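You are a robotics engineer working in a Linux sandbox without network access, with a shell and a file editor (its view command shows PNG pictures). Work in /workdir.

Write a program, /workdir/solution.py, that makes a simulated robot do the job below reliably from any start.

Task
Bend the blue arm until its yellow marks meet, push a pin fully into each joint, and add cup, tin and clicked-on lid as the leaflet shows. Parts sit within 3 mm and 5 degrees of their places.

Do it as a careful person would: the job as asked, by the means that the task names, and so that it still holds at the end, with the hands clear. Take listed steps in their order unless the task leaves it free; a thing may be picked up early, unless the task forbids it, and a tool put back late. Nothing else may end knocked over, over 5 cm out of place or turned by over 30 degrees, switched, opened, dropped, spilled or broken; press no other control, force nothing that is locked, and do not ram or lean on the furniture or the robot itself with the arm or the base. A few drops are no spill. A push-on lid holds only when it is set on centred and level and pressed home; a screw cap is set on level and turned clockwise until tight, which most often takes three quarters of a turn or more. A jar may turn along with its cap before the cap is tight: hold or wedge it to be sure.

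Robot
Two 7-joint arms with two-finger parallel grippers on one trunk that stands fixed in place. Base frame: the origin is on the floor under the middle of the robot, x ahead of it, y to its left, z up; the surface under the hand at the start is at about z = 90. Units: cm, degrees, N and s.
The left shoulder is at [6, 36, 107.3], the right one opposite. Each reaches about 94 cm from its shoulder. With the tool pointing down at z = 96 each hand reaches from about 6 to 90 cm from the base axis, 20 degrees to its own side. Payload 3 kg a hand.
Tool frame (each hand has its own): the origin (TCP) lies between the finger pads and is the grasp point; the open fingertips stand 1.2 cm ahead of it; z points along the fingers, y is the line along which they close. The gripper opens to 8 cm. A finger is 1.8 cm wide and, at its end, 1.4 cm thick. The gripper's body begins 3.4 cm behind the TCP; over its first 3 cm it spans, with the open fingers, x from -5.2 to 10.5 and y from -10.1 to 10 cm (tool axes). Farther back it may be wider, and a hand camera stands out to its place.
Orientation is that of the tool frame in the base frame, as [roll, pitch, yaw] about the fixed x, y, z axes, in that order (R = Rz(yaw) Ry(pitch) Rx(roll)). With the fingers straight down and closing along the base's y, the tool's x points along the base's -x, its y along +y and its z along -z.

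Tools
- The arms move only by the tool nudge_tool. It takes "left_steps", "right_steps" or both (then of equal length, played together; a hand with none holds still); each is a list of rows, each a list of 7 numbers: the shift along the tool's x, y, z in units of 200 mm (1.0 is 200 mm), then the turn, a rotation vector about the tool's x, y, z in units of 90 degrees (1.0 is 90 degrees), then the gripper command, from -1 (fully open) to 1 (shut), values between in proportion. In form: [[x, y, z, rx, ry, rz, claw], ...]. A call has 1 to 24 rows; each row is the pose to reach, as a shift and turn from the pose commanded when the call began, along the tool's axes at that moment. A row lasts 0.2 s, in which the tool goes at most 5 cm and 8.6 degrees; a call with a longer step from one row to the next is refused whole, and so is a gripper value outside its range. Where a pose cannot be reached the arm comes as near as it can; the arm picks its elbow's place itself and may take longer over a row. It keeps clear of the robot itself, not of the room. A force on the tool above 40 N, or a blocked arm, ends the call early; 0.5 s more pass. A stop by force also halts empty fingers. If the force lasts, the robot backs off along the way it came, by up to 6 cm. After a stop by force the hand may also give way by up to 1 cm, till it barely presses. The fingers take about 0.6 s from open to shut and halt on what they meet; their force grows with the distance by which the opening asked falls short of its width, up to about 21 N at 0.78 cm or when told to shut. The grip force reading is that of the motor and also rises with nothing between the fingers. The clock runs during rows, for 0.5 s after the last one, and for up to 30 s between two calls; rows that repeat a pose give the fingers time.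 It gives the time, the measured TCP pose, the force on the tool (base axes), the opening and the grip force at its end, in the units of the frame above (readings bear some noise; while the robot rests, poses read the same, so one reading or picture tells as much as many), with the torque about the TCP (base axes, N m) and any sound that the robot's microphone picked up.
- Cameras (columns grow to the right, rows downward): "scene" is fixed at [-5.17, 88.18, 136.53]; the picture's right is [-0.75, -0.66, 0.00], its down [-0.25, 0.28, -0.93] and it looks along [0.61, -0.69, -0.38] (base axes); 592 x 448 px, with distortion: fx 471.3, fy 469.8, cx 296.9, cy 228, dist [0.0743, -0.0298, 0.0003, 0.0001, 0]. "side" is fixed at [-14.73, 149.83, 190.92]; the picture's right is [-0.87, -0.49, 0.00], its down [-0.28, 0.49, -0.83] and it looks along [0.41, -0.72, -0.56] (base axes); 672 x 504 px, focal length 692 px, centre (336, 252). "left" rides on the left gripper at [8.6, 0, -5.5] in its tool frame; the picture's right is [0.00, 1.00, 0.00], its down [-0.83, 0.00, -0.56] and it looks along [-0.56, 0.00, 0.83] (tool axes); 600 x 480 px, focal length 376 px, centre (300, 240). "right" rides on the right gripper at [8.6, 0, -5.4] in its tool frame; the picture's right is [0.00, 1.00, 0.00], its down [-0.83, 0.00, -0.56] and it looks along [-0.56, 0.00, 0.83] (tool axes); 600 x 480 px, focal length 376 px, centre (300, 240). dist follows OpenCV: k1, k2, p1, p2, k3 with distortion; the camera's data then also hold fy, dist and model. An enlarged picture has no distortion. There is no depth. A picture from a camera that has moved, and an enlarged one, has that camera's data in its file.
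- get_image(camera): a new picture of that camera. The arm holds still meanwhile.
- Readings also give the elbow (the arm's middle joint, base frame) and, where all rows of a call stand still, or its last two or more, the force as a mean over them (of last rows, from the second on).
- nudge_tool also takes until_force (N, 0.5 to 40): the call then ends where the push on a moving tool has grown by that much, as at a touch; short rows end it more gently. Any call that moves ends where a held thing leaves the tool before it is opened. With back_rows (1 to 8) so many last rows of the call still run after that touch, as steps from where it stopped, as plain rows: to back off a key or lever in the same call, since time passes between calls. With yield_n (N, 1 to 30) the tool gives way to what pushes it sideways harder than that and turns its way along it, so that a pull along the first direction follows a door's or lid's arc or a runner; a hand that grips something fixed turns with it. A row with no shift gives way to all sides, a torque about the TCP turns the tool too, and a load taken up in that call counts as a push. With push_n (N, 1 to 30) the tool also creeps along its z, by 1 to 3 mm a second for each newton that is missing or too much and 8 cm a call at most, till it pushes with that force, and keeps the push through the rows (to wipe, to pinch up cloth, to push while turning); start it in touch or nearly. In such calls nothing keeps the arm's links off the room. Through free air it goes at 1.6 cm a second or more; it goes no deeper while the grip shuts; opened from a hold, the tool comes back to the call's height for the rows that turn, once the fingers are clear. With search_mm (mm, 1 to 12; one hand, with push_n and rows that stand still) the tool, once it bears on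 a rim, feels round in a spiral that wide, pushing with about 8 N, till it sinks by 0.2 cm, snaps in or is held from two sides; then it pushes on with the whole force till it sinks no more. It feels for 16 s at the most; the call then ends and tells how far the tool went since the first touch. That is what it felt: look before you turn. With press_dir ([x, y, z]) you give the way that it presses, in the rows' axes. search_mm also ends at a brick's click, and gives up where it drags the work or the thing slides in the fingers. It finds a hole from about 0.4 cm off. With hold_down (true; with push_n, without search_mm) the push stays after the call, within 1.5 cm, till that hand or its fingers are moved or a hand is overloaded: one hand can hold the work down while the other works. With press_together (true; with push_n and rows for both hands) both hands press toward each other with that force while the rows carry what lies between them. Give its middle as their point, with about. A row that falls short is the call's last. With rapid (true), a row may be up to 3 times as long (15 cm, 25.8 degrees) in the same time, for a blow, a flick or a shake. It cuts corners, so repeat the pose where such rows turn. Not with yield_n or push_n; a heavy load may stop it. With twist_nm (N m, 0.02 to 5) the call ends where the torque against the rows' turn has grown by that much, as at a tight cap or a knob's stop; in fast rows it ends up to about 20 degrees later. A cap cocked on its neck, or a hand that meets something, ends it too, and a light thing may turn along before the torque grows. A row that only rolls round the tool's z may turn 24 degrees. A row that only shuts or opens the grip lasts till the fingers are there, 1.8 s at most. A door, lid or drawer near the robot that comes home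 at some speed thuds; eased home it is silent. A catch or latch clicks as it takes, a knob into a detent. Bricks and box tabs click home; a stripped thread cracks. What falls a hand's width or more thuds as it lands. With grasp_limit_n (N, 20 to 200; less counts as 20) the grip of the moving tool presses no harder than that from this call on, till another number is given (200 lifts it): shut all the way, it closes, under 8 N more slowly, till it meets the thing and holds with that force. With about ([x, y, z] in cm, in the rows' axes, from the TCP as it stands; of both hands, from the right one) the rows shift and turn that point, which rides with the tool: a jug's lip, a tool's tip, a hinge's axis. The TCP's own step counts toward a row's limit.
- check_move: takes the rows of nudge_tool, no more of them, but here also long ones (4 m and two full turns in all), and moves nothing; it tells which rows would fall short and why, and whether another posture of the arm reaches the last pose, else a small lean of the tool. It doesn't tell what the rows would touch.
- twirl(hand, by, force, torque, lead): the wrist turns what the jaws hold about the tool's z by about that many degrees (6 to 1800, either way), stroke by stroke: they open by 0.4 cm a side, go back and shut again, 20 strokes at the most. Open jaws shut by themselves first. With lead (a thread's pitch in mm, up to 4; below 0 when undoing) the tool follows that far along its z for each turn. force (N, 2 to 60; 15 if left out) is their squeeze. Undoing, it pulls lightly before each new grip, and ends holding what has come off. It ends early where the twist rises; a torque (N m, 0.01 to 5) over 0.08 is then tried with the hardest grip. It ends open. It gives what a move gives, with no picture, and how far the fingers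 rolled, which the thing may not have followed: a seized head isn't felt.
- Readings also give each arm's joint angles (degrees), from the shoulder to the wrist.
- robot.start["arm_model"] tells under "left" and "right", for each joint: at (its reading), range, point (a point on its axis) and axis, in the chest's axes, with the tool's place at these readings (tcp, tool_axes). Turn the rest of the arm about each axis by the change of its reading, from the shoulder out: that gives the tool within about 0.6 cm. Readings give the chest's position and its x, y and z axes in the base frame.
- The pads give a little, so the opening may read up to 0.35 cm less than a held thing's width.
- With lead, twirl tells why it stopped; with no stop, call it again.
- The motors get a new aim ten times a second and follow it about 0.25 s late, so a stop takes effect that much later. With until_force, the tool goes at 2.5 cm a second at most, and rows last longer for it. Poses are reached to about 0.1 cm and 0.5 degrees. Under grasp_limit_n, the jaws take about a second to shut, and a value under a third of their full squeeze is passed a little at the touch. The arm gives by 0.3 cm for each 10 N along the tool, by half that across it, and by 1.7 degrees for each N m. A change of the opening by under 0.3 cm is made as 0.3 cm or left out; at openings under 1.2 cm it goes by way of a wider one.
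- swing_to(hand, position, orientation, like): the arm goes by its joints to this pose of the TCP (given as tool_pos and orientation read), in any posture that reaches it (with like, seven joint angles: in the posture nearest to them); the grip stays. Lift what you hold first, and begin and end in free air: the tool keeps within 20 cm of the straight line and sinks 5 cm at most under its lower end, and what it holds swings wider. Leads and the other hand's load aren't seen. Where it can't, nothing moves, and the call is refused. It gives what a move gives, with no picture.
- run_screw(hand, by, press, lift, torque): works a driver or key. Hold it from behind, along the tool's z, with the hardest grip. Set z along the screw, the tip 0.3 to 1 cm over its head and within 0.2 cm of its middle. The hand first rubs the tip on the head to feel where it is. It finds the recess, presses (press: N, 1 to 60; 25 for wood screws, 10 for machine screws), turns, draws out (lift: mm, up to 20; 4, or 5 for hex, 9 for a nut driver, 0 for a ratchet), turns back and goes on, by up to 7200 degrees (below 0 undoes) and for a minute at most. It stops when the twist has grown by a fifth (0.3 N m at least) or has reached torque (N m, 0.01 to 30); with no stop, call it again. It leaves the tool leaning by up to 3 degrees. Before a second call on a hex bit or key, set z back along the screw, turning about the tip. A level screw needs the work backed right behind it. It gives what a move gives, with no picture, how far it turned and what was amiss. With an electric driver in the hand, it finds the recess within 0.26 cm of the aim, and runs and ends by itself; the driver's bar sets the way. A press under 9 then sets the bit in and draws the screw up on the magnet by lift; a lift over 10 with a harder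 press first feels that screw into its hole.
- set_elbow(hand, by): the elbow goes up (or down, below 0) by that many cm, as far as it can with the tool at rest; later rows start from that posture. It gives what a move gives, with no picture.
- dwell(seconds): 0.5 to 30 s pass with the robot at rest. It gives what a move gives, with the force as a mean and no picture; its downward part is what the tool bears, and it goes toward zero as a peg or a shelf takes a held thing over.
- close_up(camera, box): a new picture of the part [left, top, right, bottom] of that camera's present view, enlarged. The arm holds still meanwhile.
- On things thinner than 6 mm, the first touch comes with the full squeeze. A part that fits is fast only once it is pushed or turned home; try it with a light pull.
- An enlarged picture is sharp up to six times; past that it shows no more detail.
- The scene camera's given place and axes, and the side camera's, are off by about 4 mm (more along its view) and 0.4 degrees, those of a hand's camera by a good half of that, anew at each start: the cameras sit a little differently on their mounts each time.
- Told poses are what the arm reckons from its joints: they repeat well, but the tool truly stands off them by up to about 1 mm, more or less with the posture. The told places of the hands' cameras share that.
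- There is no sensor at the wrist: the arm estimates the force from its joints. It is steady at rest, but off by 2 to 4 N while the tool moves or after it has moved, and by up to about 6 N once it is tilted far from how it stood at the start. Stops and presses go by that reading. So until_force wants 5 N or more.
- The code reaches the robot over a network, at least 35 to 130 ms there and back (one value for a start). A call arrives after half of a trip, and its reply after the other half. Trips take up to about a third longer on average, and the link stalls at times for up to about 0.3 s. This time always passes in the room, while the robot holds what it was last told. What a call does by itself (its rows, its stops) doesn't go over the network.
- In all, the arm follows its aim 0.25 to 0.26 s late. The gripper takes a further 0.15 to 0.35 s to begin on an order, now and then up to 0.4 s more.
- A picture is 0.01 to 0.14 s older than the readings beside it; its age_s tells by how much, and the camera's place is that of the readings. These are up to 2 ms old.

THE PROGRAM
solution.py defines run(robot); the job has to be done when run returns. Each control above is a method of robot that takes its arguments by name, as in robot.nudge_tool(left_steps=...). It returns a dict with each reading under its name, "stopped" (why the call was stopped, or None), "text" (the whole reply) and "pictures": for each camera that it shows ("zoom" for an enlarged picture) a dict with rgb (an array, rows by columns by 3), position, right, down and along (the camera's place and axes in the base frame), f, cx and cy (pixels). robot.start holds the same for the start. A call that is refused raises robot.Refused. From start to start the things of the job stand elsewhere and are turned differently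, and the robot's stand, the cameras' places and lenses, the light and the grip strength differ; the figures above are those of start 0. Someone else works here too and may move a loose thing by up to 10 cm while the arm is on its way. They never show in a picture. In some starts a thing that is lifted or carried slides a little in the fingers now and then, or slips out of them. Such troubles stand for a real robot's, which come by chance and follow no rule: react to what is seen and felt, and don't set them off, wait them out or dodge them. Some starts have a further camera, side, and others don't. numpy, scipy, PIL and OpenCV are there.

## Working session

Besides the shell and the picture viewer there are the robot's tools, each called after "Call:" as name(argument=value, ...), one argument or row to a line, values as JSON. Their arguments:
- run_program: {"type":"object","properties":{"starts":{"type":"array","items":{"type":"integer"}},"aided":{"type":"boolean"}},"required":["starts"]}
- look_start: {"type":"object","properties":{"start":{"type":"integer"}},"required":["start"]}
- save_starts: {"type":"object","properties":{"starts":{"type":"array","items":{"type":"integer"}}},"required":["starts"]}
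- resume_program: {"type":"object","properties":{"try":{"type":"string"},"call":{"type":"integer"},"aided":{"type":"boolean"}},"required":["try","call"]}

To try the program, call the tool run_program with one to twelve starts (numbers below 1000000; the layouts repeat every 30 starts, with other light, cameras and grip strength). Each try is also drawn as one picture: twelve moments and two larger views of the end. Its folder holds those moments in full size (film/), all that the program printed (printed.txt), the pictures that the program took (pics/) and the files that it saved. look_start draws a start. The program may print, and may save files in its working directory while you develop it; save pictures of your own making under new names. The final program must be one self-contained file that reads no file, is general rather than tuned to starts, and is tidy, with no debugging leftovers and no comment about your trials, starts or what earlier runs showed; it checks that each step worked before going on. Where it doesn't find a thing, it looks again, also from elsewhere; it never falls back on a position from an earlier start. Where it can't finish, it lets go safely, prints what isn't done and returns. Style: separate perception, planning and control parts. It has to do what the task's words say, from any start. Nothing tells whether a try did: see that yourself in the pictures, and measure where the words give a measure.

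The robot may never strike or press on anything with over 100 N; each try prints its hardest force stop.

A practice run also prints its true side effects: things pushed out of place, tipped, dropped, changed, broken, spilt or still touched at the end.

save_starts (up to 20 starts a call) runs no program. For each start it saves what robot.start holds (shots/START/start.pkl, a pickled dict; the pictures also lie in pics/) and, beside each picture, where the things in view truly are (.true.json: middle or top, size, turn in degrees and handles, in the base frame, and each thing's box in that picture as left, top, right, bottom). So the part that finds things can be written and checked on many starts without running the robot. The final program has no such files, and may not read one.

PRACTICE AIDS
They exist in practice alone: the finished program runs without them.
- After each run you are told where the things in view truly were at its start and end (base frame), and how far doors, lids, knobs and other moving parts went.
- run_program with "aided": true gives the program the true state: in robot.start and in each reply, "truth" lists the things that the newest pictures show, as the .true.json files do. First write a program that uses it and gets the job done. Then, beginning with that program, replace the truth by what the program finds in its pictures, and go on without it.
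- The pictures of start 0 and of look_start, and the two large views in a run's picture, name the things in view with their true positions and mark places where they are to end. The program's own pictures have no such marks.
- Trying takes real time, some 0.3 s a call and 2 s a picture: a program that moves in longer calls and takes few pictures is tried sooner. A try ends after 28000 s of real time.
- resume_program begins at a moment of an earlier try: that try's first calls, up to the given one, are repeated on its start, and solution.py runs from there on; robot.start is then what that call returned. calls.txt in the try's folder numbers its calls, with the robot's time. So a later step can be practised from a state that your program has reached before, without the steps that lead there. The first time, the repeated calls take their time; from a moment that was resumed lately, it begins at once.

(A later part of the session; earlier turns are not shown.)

```bash
cd /workdir; cat src/h_ways.py
```

```text
# --------------------------------------------------------------------------
# Planning: ways to bend the joints
# --------------------------------------------------------------------------


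class Grip:
    """Where the tool takes hold of a link: its pose in the link's frame, the width there and the solids touched."""

    def __init__(self, link, pose, width, touched, cost):
        self.link, self.pose, self.width, self.touched, self.cost = link, pose, width, touched, cost


def grip_poses(x, spot, side):
    """The two poses that come from one side onto a spot in a link's plane and close across that plane."""
    return [Pose(np.append(x, spot), axes(np.append(0, -polar(side)), np.append(0, polar(side + flip))))
            for flip in (90, -90)]


def arm_grips(link, touched, faces, along, places, edges):
    return [Grip(link, pose, faces[1] - faces[0] + 0.2, touched,
                 abs(lean) / 60 + abs(place - places[1]) / 8 + (edge - edges[0]) / 3)
            for place in places for edge in edges for lean in (-40, -20, 0, 20, 40)
            for pose in grip_poses(np.mean(faces), place * polar(along) + edge * polar(along - 90), along - 90 + lean)]


def ring_grips():
    """Grips across the wrist's ring. Those with the fingertips alone leave room for the tin."""
    centre = Pose((*WRIST_RING[:2], 0))
    sides = [(side, 0.0) for side in (90, 98, 106, 113, 120, 130, 140)]
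    sides += [(side, 0.7) for side in (150, 156, 162, 170, 180)]
    return [Grip(4, centre @ Pose(R=spin(Z * turn)) @ pose.backed(back), 5.1, LINKS[4][-1:],
                 abs(side - 120) / 60 + abs(turn) / 40)
            for side, back in sides for turn in (0, -12, 12, -25, 25, -40, 40) for pose in grip_poses(0, (0, 0), side)]


UPPER_GRIPS = arm_grips(2, LINKS[2][:1], FRONT, 110, (9, 11, 12.5), (1.0, 1.8))
FOREARM_GRIPS = arm_grips(3, LINKS[3][:2], BACK, 235, (6.5, 8, 9.5), (2.2, 2.9))
# For each joint, the sets of grips by which it can be bent.
GRIPS = ((FOREARM_GRIPS, UPPER_GRIPS), (UPPER_GRIPS,), (FOREARM_GRIPS,), (ring_grips(),))


def bend_ways(scene, joint, grips):
    """Ways that take hold of one link, turn a joint until its marks meet, and let go."""
    link, opening = grips[0].link, min(8.0, grips[0].width + 2.6)
    stages = []
    for angle in np.linspace(scene.arm[4 + joint], 0, 5):
        arm = with_angle(scene.arm, joint, angle)
        solids = scene.solids(arm=arm)
        stages.append((link_poses(arm)[link], [part for part in solids if part[0] not in grips[0].touched],
                       [part for part in solids if part[0] in grips[0].touched]))

    def near(grip, stage, back=0.0):
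        frame, others, touched = stages[stage]
        return Step((frame @ grip.pose).backed(back), opening, others, touched)

    def far(grip, stage):
        frame, others, touched = stages[stage]
        return Step((frame @ grip.pose).backed(9.0), opening, others + touched, room=SWING_ROOM)

    short_lever = joint == 0 and link == 2
    return [Way([far(grip, 0), near(grip, 0, 4.0)] + [near(grip, stage) for stage in range(5)]
                + [near(grip, 4, 4.0), far(grip, 4)], grip.cost + 1.5 * short_lever, grip, link) for grip in grips]


# --------------------------------------------------------------------------
# Planning: ways to pick parts up and to put them in
# --------------------------------------------------------------------------

ROLLS = range(0, 360, 15)
RISE, AWAY = 2.5, 7.5
# How far above its seat the lid comes to rest before it is pressed.
LID_PROUD = 0.3


class Hold:
    """A part's frame in the tool's, its width between the fingers, and whether it can be put in so."""

    def __init__(self, kind, seat, width, cost, fitting=True):
        self.kind, self.seat, self.width, self.cost, self.fitting = kind, seat, width, cost, fitting
        self.opening = min(8.0, width + (1.8 if kind == "pin" else 2.4))
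        self.load = np.array([(*seat(Z * z), radius) for z, radius in BULK[kind]])

    def seated(self, seat):
        """The hold as it is seen to be. A part that seems to have turned far is to be taken afresh."""
        return Hold(self.kind, seat, self.width, self.cost, self.fitting and angle_between(seat.z, self.seat.z) < 15)

    def fits(self, gap):
        return self.width - 0.45 < gap < self.width + 0.4

    def tool_for(self, pose, roll):
        return pose @ Pose(R=spin(Z * roll)) @ self.seat.inverse()


def leaning(lean):
    """The directions down and level, in the frame of a tool that leans with its camera low."""
    turn = spin(Y * lean)
    return turn @ Z, turn @ X


def pin_holds():
    """Holds across the head, across the shaft and from end to end, just clear of the table."""
    holds = []
    for lean in (-45, -30, -15, 0, 15, 30):
        down, level = leaning(lean)
        line = fingertip(down) - 0.57 * down + level * np.linspace(-2, 2, 161)[:, None]
        spot = line[finger_solids(0)[0].clearance(line + 0.5 * Y) < 0].mean(0)
        for sign in (1, -1):
            for axis, place, width, cost in ((sign * level, 0.0, 1.6, 0.0), (sign * level, 2.9, 0.6, 0.6),
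                                             (sign * Y, 1.8, 5.4, 0.8)):
                fitting = place == 0 and axis[2] > -0.01
                holds.append(Hold("pin", Pose(spot - place * axis, axes(axis, -down)), width,
                                  cost + abs(lean) / 90 + 0.5 * (axis[0] > 0 and fitting), fitting))
    return holds


def vessel_holds(kind, height, width, up=1, leans=(0, 20, 41, 46, -20, -45, -65, -90)):
    """Holds from above and from the side, with the fingertips at a height from the foot.

    With up = -1 they are for a vessel that stands on its head.
    """
    holds = []
    for lean in leans:
        down, level = leaning(lean)
        seat = Pose(down * (up * height + fingertip(down) @ down), axes(-up * down, level))
        holds.append(Hold(kind, seat, width, abs(lean) / 60, up > 0))
    return holds


def lid_holds():
    """Holds on the knob. The one with the fingertips alone is for a lid that lies on its side."""
    across, = vessel_holds("lid", 2.1, 1.76, leans=(85,))
    return vessel_holds("lid", 2.15, 1.76) + [Hold("lid", Pose(0.8 * Z) @ across.seat, across.width, 0.5, False)]


HOLDS = {"pin": pin_holds(), "lid": lid_holds(),
         "tin": vessel_holds("tin", 4.75, 4.0) + vessel_holds("tin", 2.4, 3.7, -1),
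         "cup": vessel_holds("cup", 3.2, 5.0) + vessel_holds("cup", 2.2, 4.15, -1)}


class Goal:
    """Where a part is to go, the direction and length of its last run, and the slot and link that take it."""

    def __init__(self, pose, way, run, slot=None, link=None, cost=0.0):
        self.pose, self.way, self.run, self.slot, self.link, self.cost = pose, way, run, slot, link, cost


# The places for the parts, in the leaflet's order.
SLOTS = tuple(f"{joint} pin" for joint in JOINTS) + ("tin", "lid", "cup")


def slot_goal(scene, slot):
    frames = link_poses(scene.arm)
    if slot == "cup":
        return Goal(frame_on(frames[0](np.append(CUP_RING[:2], PLATE_TOP)), Z), -Z, 2.0, slot, 0)
    if slot in ("tin", "lid"):
        foot, run = (0.0, TIN_FLANGE + 1.2) if slot == "tin" else (LID_FOOT, 2.6)
        up = frames[4].z
        return Goal(frame_on(frames[4](WRIST_RING) + (foot - TIN_FLANGE) * up, up), -up, run, slot, 4)
    link, mouth, way = HOLES[SLOTS.index(slot)]
    way = frames[link].R @ way
    return Goal(frame_on(frames[link](mouth) - HEAD_HALF * way, way), way, SHAFT + 1.0, slot, link)


def standing_proud(scene, slot):
    """How far the part in a slot stands out of its seat; inf where there is none."""
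    thing, goal = scene.filler(slot), slot_goal(scene, slot)
    return (goal.pose.p - thing.pose.p) @ goal.way if thing else np.inf


def sinking(arm, tool):
    """The blue arm's values once a load on its ring has used up the play, and the poses that follow the ring there."""
    sunk = np.concatenate([arm[:5], np.full(3, PLAY)])
    seat = link_poses(arm)[4].inverse() @ tool
    return sunk, [link_poses(values)[4] @ seat for values in np.linspace(arm, sunk, 5)[1:]]


# How each part may be put down on the table. A lid that is left leaning on its rim falls upright.
LAYS = {"pin": RESTS["pin"][:1], "cup": RESTS["cup"][:2], "tin": RESTS["tin"][:2], "lid": ((90, 0), (48, 1.57))}


def table_goals(scene, thing, count):
    """Free places on the table, near the thing and far from all else, to lay or stand it on."""
    across = np.arange(max(-45, scene.arm[1] - 55), min(45, scene.arm[1] + 33), 3)
    spots = balls(np.arange(36, 56, 3), across, (TABLE + 2,), 0)
    room = clearance(spots[:, None], scene.solids([thing]), 11.0)
    costs = 0.5 * (11 - room) + 0.02 * np.linalg.norm(spots[:, :3] - thing.pose.p, axis=1)
    costs += 0.02 * np.abs(spots[:, 0] - 45)
    goals = []
    for _ in range(count):
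        spot, cost = spots[costs.argmin(), :3], costs.min()
        costs = np.where(np.linalg.norm(spots[:, :3] - spot, axis=1) < 13, np.inf, costs)
        for rank, (rise, height) in enumerate(LAYS[thing.kind]):
            for axis in resting_axes(rise, 45):
                place = spot + Z * (height - 2) - 1.8 * axis * (1, 1, 0)
                goals.append(Goal(frame_on(place, axis), -Z, RISE, cost=cost + 3 * rank))
    return goals


def ways_out(way, tool):
    """Directions in which a hand may leave after backing out against the given way, with their cost."""
    return [(-way, 0.0), (unit(-way - 1.2 * tool.z), 0.15), (unit(-way - X + 0.3 * Z), 0.4)]


def in_sight(tool, point):
    """Whether a hand's camera has a point well within its picture."""
    across, down, along = (tool @ CAMERA).inverse()(point)
    return abs(across) < 0.6 * along and -0.45 * along < down < 0.3 * along


def pick_ways(scene, thing, holds, only=None):
    """Ways that come down on a thing, take it and lift it."""
    others, own = scene.solids([thing]), thing.solids(thing.pose)
    everything, middle = others + own, thing.middle
    ways = []
    for hold, roll in itertools.product(holds, [only[0]] if only else ROLLS):
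        grip = hold.tool_for(thing.pose, roll)
        if grip.z[2] < 0.1 and abs(grip.R[2, 1]) < 0.4:
            raised = grip.shifted(RISE * Z)
            for exit_, (out, cost) in enumerate(ways_out(-Z, grip)):
                if not only or exit_ == only[1]:
                    clear = raised.shifted(AWAY * out)
                    steps = [Step(clear, hold.opening, everything, room=SWING_ROOM),
                             Step(raised, hold.opening, others, own), Step(grip, hold.opening, others, own),
                             Step(raised, hold.width, others, load=hold.load),
                             Step(clear, hold.width, others, load=hold.load, room=SWING_ROOM)]
                    cost += hold.cost + 2 * abs(grip.R[2, 1]) + (not in_sight(clear, middle))
                    ways.append(Way(steps, cost, (roll, exit_), hold, thing, hold))
    return ways


def pressing_pose(tool, goal):
    """The pose in which the leading edge of the shut fingers lies on the head of a seated pin."""
    return Pose(goal.pose(-HEAD_HALF * Z) - tool.R @ fingertip(goal.way @ tool.R), tool.R)


def place_ways(scene, thing, holds, goal, only=None):
    """Ways that bring a held thing to a goal and leave it there.

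    A pin is left standing proud in its hole and is then pressed home with the fingertips.
    """
    others, own = scene.solids([thing]), thing.solids(goal.pose)
    pressed = thing.kind == "pin" and goal.slot is not None
    prouds = (1.0, 1.5, 2.0) if pressed else {"lid": (LID_PROUD,), None: (0.0, 0.25, 0.6, 1.5)}.get(goal.slot, (0.0,))
    ways = []
    for hold, roll in itertools.product(holds, [only[0]] if only else ROLLS):
        home = hold.tool_for(goal.pose, roll)
        if home.z[2] > 0.1 or (goal.slot is None and abs(home.R[2, 1]) > 0.4):
            continue
        before = home.shifted(-goal.run * goal.way)
        for (exit_, (out, cost)), proud in itertools.product(enumerate(ways_out(goal.way, home)), prouds):
            if only and exit_ != only[1]:
                continue
            clear = before.shifted((AWAY - 2.0) * out)
            steps = [Step(clear, hold.width, others, load=hold.load, room=SWING_ROOM),
                     Step(before, hold.width, others, load=hold.load),
                     Step(home.shifted(-proud * goal.way), hold.opening, others)]
            if pressed:
                press = pressing_pose(home, goal)
                steps += [Step(press.shifted(-(proud + 1.0) * goal.way), hold.opening, others),
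                          Step(press, 0.0, others)]
            gap = 0.0 if pressed else hold.opening
            steps += [Step(before, gap, others, own), Step(clear, gap, others + own, room=SWING_ROOM)]
            cost += goal.cost + (0.5 if pressed else 2.0) * proud
            ways.append(Way(steps, cost, (roll, exit_, proud), hold, thing, hold, goal))
    return ways


def press_ways(scene, goal, only=None):
    """Ways for the shut fingers to a pin that stands proud in its hole, and on until it is home."""
    pin = scene.filler(goal.slot)
    others, own = scene.solids([pin]), pin.solids(pin.pose)
    ways = []
    for lean, roll in [only] if only else itertools.product((-90, -60, -30, 0, 30, 45), ROLLS):
        press = pressing_pose(goal.pose @ Pose(R=spin(Z * roll) @ spin(Y * lean)), goal)
        behind = press.shifted(-(standing_proud(scene, goal.slot) + 1.0) * goal.way)
        for out, cost in ways_out(goal.way, press):
            steps = [Step(behind.shifted((AWAY - 2.0) * out), 0.0, others + own, room=SWING_ROOM),
                     Step(behind, 0.0, others + own), Step(press, 0.0, others)]
            ways.append(Way(steps, cost + abs(lean) / 120, (lean, roll)))
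    return ways


class Pusher:
    """A tool that pushes things along the table with its lower fingertip, or with both shut."""

    def __init__(self, gap, tilt, lean, yaw):
        self.gap, self.cost = gap, abs(tilt) / 40 + abs(lean) / 60
        self.turn = spin(Z * yaw) @ spin(X * (180 + tilt)) @ spin(Y * lean)
        points = finger_balls(gap)[:, :3] @ self.turn.T
        self.tip = points[points[:, 2] < points[:, 2].min() + 1.0]

    def behind(self, spot):
        """The tool's pose in which the tip, on its way along the x of a frame, has just come to its origin."""
        ahead, across, up = (self.tip @ spot.R).T
        return Pose(spot(-vec(ahead.max(), across.mean(), up.min())), self.turn)


PUSHERS = [Pusher(gap, tilt, lean, yaw) for gap, tilts in ((0.0, (0, 20)), (8.0, (12, 25, 40)))
           for tilt in {*tilts, *np.negative(tilts)} for lean in range(-45, 46, 15) for yaw in range(0, 360, 15)]
# A pushing fingertip passes just over the table, or just over the blue arm's plate.
PUSH_HEIGHTS = (0.3, PLATE_TOP + 0.2)
PUSH_TRIALS = 120


def free_shifts(scene, thing):
    """Shifts along the table that a thing has room for, each with its cost and with how open its end is.

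    A lying thing that is pushed aslant rolls off to the side.
    """
    others, bulk = scene.solids([thing]), thing.bulk()
    turns, lengths = np.array(list(itertools.product(range(0, 360, 18), (4, 7, 11)))).T
    shifts = lengths[:, None] * [heading(azimuth(thing.pose.z) + turn) for turn in turns]
    passed = np.vstack([bulk + share * np.append(shift, 0) for shift in shifts for share in np.linspace(0.1, 1, 10)])
    free = clearance(passed.reshape(len(shifts), -1, 4), others) > min(0.3, clearance(bulk, others) - 0.1)
    columns = np.array([balls([x], [y], TABLE + vec(1, 7, 14, 21), 0) for x, y, _ in thing.middle + shifts])
    room = clearance(columns[:, :, None], others, 12.0).clip(0, (4, 12, 12, 12)).sum(1) - 0.4 * columns[:, 0, 0]
    costs = 1 + 0.1 * lengths + 1.5 * np.abs(np.sin(np.radians(2 * turns))) * (1 - thing.pose.z[2] ** 2)
    return itertools.compress(zip(shifts, costs, room), free & (columns[:, 0, 0] > AREA_X[0] + 5))


def push_start(scene, thing, shift, height):
    """The spot behind a thing where a fingertip begins to push, as a frame with x along the shift."""
    path, radii = axes(Z, shift), thing.bulk()[:, 3]
    ahead, across, _ = ((thing.bulk()[:, :3] - thing.pose.p) @ path).T
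    spot = thing.pose.p - unit(shift) * ((radii - ahead)[np.abs(across) < radii + 1.2].max() + 0.6)
    return Pose(np.append(spot[:2], scene.floor_at(thing.pose.p) + height), path)


def pusher_probes(scene, thing, shift):
    """Ways through both ends of a push, to tell which pushers have room for it."""
    others, spot = scene.solids([thing]), push_start(scene, thing, shift, PUSH_HEIGHTS[1])
    starts = [pusher.behind(spot) for pusher in PUSHERS]
    return [Way([Step(pose, pusher.gap, others) for pose in (start, start.shifted(shift))], pusher.cost, pusher)
            for pusher, start in zip(PUSHERS, starts)]


def shove_ways(scene, thing, pushers, shift):
    """Ways that come down behind a thing and push it along the table. They are left as they were entered."""
    others, own, moved = scene.solids([thing]), thing.solids(thing.pose), thing.solids(thing.pose.shifted(shift))
    ways = []
    for pusher, height in itertools.product(pushers, PUSH_HEIGHTS):
        start = pusher.behind(push_start(scene, thing, shift, height))
        raised, stroke = start.shifted(RISE * Z), shift + 0.6 * unit(shift)
        for out, cost in ways_out(-Z, start):
            steps = [Step(raised.shifted(AWAY * out), pusher.gap, others + own, room=SWING_ROOM)]
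            steps += [Step(pose, pusher.gap, others + own) for pose in (raised, start)]
            steps += [Step(start.shifted(share * stroke), pusher.gap, others) for share in (0.25, 0.5, 0.75)]
            steps += [Step(start.shifted(stroke), pusher.gap, others, moved)]
            ways.append(Way(steps, pusher.cost + cost + height, shift, thing=thing))
    return ways


@contextlib.contextmanager
def supposed(thing, pose):
    """Plan for a while as if a thing were in another pose."""
    lies, thing.pose = thing.pose, pose
    try:
        yield
    finally:
        thing.pose = lies


class Transfers:
    """Finds a pick and a place that go together, if need be by way of a free spot on the table."""

    def __init__(self, planner, scene, postures):
        self.planner, self.scene, self.postures = planner, scene, postures
        self.failures = collections.Counter()

    def best(self, hand, ways, keep, seeds=6):
        """The cheapest reachable way for each hold."""
        distinct = {}
        for way in sorted(ways, key=lambda way: way.cost):
            distinct.setdefault((way.hold, way.goal, way.choice[0]), way)
        found = self.planner.reachable(hand, list(distinct.values()), self.postures(hand), keep, seeds)
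        return {way.hold: way for way in reversed(found)}

    def picks(self, things, holds):
        """For each hand and hold, the cheapest way to pick up one of the things."""
        found = {}
        for thing in things:
            ways = self.planner.clear_ways(pick_ways(self.scene, thing, holds))
            for hand in HANDS:
                for hold, way in self.best(hand, ways, 24).items():
                    way.cost += 0.7 * self.failures[hold]
                    if (hand, hold) not in found or way.cost < found[hand, hold].cost:
                        found[hand, hold] = way
        return found

    def places(self, thing, holds, goals, hands=HANDS, room=1.0):
        """For each hand and hold, the cheapest way to bring the thing to one of the goals."""
        ways = [way for goal in goals for way in self.planner.clear_ways(
            [way.with_room(room) for way in place_ways(self.scene, thing, holds, goal)])]
        return {(hand, hold): way for hand in hands for hold, way in self.best(hand, ways, 24).items()}

    @staticmethod
    def cheapest(picks, places):
        pairs = [(picks[key], places[key]) for key in picks if key in places]
        return min(pairs, key=lambda pair: pair[0].cost + pair[1].cost, default=None)

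    def finals(self, thing, goal):
        """The ways in which a thing can be put in at its goal, and the holds that they use."""
        finals = self.places(thing, [hold for hold in HOLDS[thing.kind] if hold.fitting], [goal])
        return finals, list(dict.fromkeys(hold for _, hold in finals))

    def stops(self, thing, finals, useful):
        """Places on the table from which the thing can be taken to its goal, the cheapest first."""
        stops = []
        for stop in table_goals(self.scene, thing, 3):
            with supposed(thing, settled(thing.kind, stop.pose, self.scene)):
                onward = self.cheapest(self.picks([thing], useful), finals)
            if onward:
                stop.cost += onward[0].cost + onward[1].cost
                stops.append(stop)
        return sorted(stops, key=lambda stop: stop.cost)[:8]

    def plan(self, things, goal):
        """A pick and a place that bring one of the things to the goal, or at least nearer to it."""
        finals, useful = self.finals(things[0], goal)
        direct = self.cheapest(self.picks(things, useful), finals)
        cost = direct[0].cost + direct[1].cost if direct else np.inf
        if not finals or cost < 9:
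            return direct
        firsts = sorted(self.picks(things, HOLDS[things[0].kind]).items(), key=lambda item: item[1].cost)
        for thing in dict.fromkeys(way.thing for _, way in firsts):
            mine = dict([(key, way) for key, way in firsts if way.thing is thing][:8])
            holds = list(dict.fromkeys(hold for _, hold in mine))
            pair = self.cheapest(mine, self.places(thing, holds, self.stops(thing, finals, useful)))
            if pair and pair[0].cost + pair[1].cost < cost + 1:
                return pair
        return direct

    def onward(self, hand, thing, hold, goals):
        """The cheapest way for a hand to bring what it holds to one of the goals, or None."""
        for room in (1.0, 0.4):
            for way in self.places(thing, [hold], goals, [hand], room).values():
                return way
        return None

    def handy(self, thing):
        """Whether a thing is easily picked up, even if it lies somewhat turned."""
        for turn in (0, -25, 25) if abs(thing.pose.z[2]) < 0.95 else (0,):
            pivot = Pose(thing.middle)
            with supposed(thing, pivot @ Pose(R=spin(Z * turn)) @ pivot.inverse() @ thing.pose):
                if not any(pick.cost < 5 for pick in self.picks([thing], HOLDS[thing.kind]).values()):
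                    return False
        return True

    def push(self, thing, shift):
        """The cheapest way for a hand to give a thing a shift, or None."""
        def reachable(ways, keep, seeds):
            return sorted((way for hand in HANDS
                           for way in self.planner.reachable(hand, ways, self.postures(hand), keep, seeds)),
                          key=lambda way: way.cost)

        probes = self.planner.clear_ways(pusher_probes(self.scene, thing, shift))
        for keep in (60, len(probes)):
            pushers = list(dict.fromkeys(way.choice for way in reachable(probes, keep, 3)))[:40]
            for way in reachable(self.planner.clear_ways(shove_ways(self.scene, thing, pushers, shift)), 40, 6):
                return way
        return None

    def shove(self, thing):
        """The first of the pushes that take a thing to where it is handy, or else farthest into the open; or None."""
        queue, reached, tried, ends = [], [thing.pose.p], set(), []

        def branch(pose, spent, first):
            with supposed(thing, pose):
                for shift, cost, room in free_shifts(self.scene, thing):
                    queue.append((spent + cost - 0.3 * room, spent + cost, room, pose, shift, first))
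            queue.sort(key=lambda entry: -entry[0])

        branch(thing.pose, 0.0, None)
        spared = self.failures[thing]
        while queue and len(tried) < PUSH_TRIALS:
            _, spent, room, pose, shift, first = queue.pop()
            end = pose.shifted(shift)
            trial = (*(end.p // 4), round(azimuth(shift) / (60 if first else 1)))
            if trial in tried or np.linalg.norm(end.p - reached, axis=1).min() < 3:
                continue
            tried.add(trial)
            with supposed(thing, pose):
                way = self.push(thing, shift)
            if way and not first and spared:
                spared -= 1
            elif way:
                with supposed(thing, end):
                    if self.handy(thing):
                        self.stats = len(tried), len(reached)  # dev
                        return first or way
                reached.append(end.p)
                ends.append((room, first or way))
                branch(end, spent + 0.2 * way.cost, first or way)
        self.stats = -len(tried), len(reached)  # dev
        return max(ends, key=lambda end: end[0])[1] if ends else None
```

```bash
cd /workdir; P=runs/064_start421/pics; python3 mont.py /tmp/m1.png 3 0.8 $P/369_right.png $P/377_right.png $P/383_left.png $P/385_left.png $P/388_left.png $P/392_right.png $P/489_left.png $P/492_left.png $P/498_left.png $P/501_left.png $P/506_left.png $P/508_left.png; cat src/j_control.py; cat build.sh final.sh; ls dev
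```

```text
# --------------------------------------------------------------------------
# Control: the robot's hands and cameras
# --------------------------------------------------------------------------


class Setback(Exception):
    """A step did not work out and is to be tried afresh."""


class Contact(Setback):
    """The arm met something where it should not have."""


class Refusal(Setback):
    """The robot would not carry a call out."""


def euler_of(R):
    pitch = math.atan2(-R[2, 0], math.hypot(R[0, 0], R[1, 0]))
    yaw = math.atan2(R[1, 0], R[0, 0])
    rest = (spin(Z * math.degrees(yaw)) @ spin(Y * math.degrees(pitch))).T @ R
    return [math.degrees(angle) for angle in (math.atan2(rest[2, 1], rest[2, 2]), pitch, yaw)]


class Hand:
    """One arm with its gripper and camera; the readings are shared with the other one."""

    def __init__(self, robot, name, readings):
        self.robot, self.name, self.readings = robot, name, readings
        self.aim = self.pose
        self.opening = self.gap
        self.heard = ""

    def reading(self, what):
        return np.array(self.readings[f"{self.name}_{what}"], float)

    @property
    def pose(self):
        turn = Rotation.from_euler("xyz", self.reading("orientation"), degrees=True)
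        return Pose(self.reading("tool_pos"), turn.as_matrix())

    @property
    def joints(self):
        return self.reading("joint angles")

    @property
    def gap(self):
        return float(self.reading("finger_gap"))

    @property
    def force(self):
        return self.reading("force")

    def call(self, control, **arguments):
        try:
            reply = getattr(self.robot, control)(**arguments)
        except self.robot.Refused as refusal:
            raise Refusal(f"{control} was refused: {refusal}") from None
        self.readings.update(reply)
        self.heard += "".join(line for line in reply["text"].splitlines() if line.startswith("heard"))
        if "heard" in reply["text"]: log("  HEARD", [line for line in reply["text"].splitlines() if line.startswith("heard")])  # dev
        return reply

    def follow(self, poses, **guard):
        """Go through closely spaced poses. Tells whether a force or a block ended that early."""
        for first in range(0, len(poses), 24):
            some = poses[first:first + 24]
            moves = [self.aim.inverse() @ pose for pose in some]
            claw = min(1.0, max(-1.0, 1 - self.opening / 4))
            rows = [[*map(float, move.p / 20), *map(float, spin_of(move.R) / 90), claw] for move in moves]
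            reply = self.call("nudge_tool", **{f"{self.name}_steps": rows}, **guard)
            self.aim = some[-1]
            if reply["stopped"]:
                self.aim = self.pose
                return True
        return False

    def go(self, *poses, pace=2.5, **guard):
        """Go through the poses in straight lines, pace cm a row, and come to rest."""
        rows = []
        for pose in poses:
            rows += (rows[-1] if rows else self.aim).line_to(pose, pace, min(7.0, 4 * pace))
        return self.follow(rows + rows[-1:], **guard)

    def turn_about(self, pivot, axis, angle):
        """Carry what is held round an axis, making up for the arm's give. Tells how far it went."""
        start, hinge = self.aim, Pose(pivot, axes_along(axis))
        first, asked, gone = azimuth(hinge.inverse()(self.pose.p)), 0.0, 0.0
        for _ in range(4):
            more = angle - gone
            if abs(more) < 0.2 or abs(asked + more - angle) > 5:
                break
            turns = np.linspace(asked, asked + more, 2 + int(abs(more) / 2.5))[1:]
            arc = [hinge @ Pose(R=spin(Z * turn)) @ hinge.inverse() @ start for turn in turns]
            stopped = self.follow(arc + arc[-1:])
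            asked, gone = asked + more, (azimuth(hinge.inverse()(self.pose.p)) - first + 180) % 360 - 180
            if stopped:
                break
        return gone

    def feel_in(self, way):
        """Press lightly along a direction, and feel round for the hole that lies there."""
        self.follow([self.aim] * 2, push_n=10.0, search_mm=6.0, press_dir=(way @ self.aim.R).tolist())
        self.aim = self.pose

    def set_gap(self, gap):
        if gap != self.opening:
            self.opening = gap
            self.follow([self.aim] * 3)

    def swing(self, pose, joints):
        before = self.joints  # dev
        reply = self.call("swing_to", hand=self.name, position=pose.p.tolist(), orientation=euler_of(pose.R),
                          like=joints.tolist())
        log("   swing", self.name, before, joints, self.joints, "off", np.abs(self.joints - joints).max(), reply["t"], reply["text"].splitlines()[0][:150] if not reply["text"].startswith("t:") else "")
        self.aim = self.pose if reply["stopped"] else pose
        if reply["stopped"]:
            raise Contact(f"a swing was stopped: {reply['stopped']}")

    def picture(self, box=None):
        if box is None:
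            shot = self.call("get_image", camera=self.name)["pictures"][self.name]
        else:
            shot = self.call("close_up", camera=self.name, box=[float(edge) for edge in box])["pictures"]["zoom"]
        return View(shot, self.name, self.pose, self.gap)


class Mover:
    """Takes one hand at a time to where its next way begins, while the other one waits aside."""

    def __init__(self, robot):
        self.readings = dict(robot.start)
        self.hands = {name: Hand(robot, name, self.readings) for name in HANDS}
        self.planner = Planner(robot.start)
        self.rests = {name: Pose((34, 52 * SIDE[name], 130), axes(-Z, -X)) for name in HANDS}
        self.parked = {name: chain.solve(self.rests[name].p[None], self.rests[name].R[None], chain.at[None])[0][0]
                       for name, chain in self.planner.chains.items()}

    def postures(self, name):
        """The posture of this arm, and that in which the other one will wait."""
        return {name: self.hands[name].joints, OTHER[name]: self.parked[OTHER[name]]}

    def cheapest(self, batches, names=HANDS, keep=24, seeds=8):
        """Among batches of ways, the cheapest clear one that a hand can take, or None."""
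        ways = [way for batch in batches for way in self.planner.clear_ways(batch)]
        found = [way for name in names for way in self.planner.reachable(name, ways, self.postures(name), keep, seeds)]
        return min(found, key=lambda way: way.cost, default=None)

    def swing(self, name, joints, step):
        hand, chain = self.hands[name], self.planner.chains[name]
        for attempt in range(3):
            route = self.planner.route(name, joints, {n: self.hands[n].joints for n in HANDS}, step, attempt > 0)
            if route is None:
                raise Setback("no free route")
            try:
                for q in route[:-1]:
                    hand.swing(chain.tool(q), q)
                return hand.swing(step.pose, joints)
            except Refusal:
                continue
        raise Setback("the swings were refused")

    def park(self, name, obstacles):
        hand = self.hands[name]
        if hand.aim.distance(self.rests[name])[0] > 1:
            self.swing(name, self.parked[name], Step(self.rests[name], hand.gap, obstacles))

    def begin(self, way):
        """Bring the way's hand to its first pose."""
        first = way.steps[0]
        self.park(OTHER[way.hand], first.obstacles)
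        self.swing(way.hand, way.joints, first)
        return self.hands[way.hand]
cd /workdir; cat src/*.py dev/log.py > solution.py; python3 -m py_compile solution.py
#!/bin/sh
cd /workdir; cat src/*.py | grep -v '^ *log(\|# dev$' > solution.py
ba0.py
c1.py
c10.py
c11.py
c12.py
c13.py
c14.py
c15.py
c16.py
c2.py
c3.py
c4.py
c5.py
c6.py
c7.py
c8.py
c9.py
cam.npy
cast.py
corr1.py
data.py
e1.py
e10.py
e2.py
e3.py
e4.py
e5.py
e6.py
e7.py
e8.py
e9.py
ed.py
env.py
fin1.py
fitpin.py
fitrev.py
fitshape.py
g2.py
gen.py
gh1.py
gh2.py
gh3.py
gh4.py
gh5.py
gh6.py
gh7.py
handview.py
hard.txt
hardset.py
ih1.py
ih10.py
ih11.py
ih12.py
ih13.py
ih2.py
ih3.py
ih4.py
ih5.py
ih6.py
ih7.py
ih8.py
ih9.py
ihdata.py
ik1.py
ld.py
lib0.py
lib1.py
log.py
null1.py
ov.py
ov2.py
ov3.py
s_cup.py
s_cup2.py
s_drop.py
s_hop.py
s_lid.py
s_search.py
s_see.py
shape.json
shape0.py
sl.sh
solution_036.py
solution_062.py
solution_064.py
src_backup_1030
src_backup_1410
src_backup_1720
src_backup_1950
sv13.py
sv13b.py
sv14.py
sv15.py
sv16.py
sv17.py
sv17_0.txt
sv17_1.txt
sv18.py
sw1.py
sw2.py
sw3.py
sw4.py
sw5.py
sw6.py
sw7.py
sw8.py
t1.py
t2.py
t3.py
t4.py
tb.py
tc.py
tf.py
th.py
th1.py
th2.py
th3.py
th4.py
th5.py
tpick.py
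tpin0.py
tpin1.py
tplan.py
tq.py
tr.py
tscene.py
tv.py
tv2.py
util.py
v1.py
x1.py
x10.py
x2.py
x3.py
x4.py
x5.py
x5_0.txt
x5_1.txt
x6.py
x7.py
x8.py
x9.py
x9_0.txt
x9_1.txt
```

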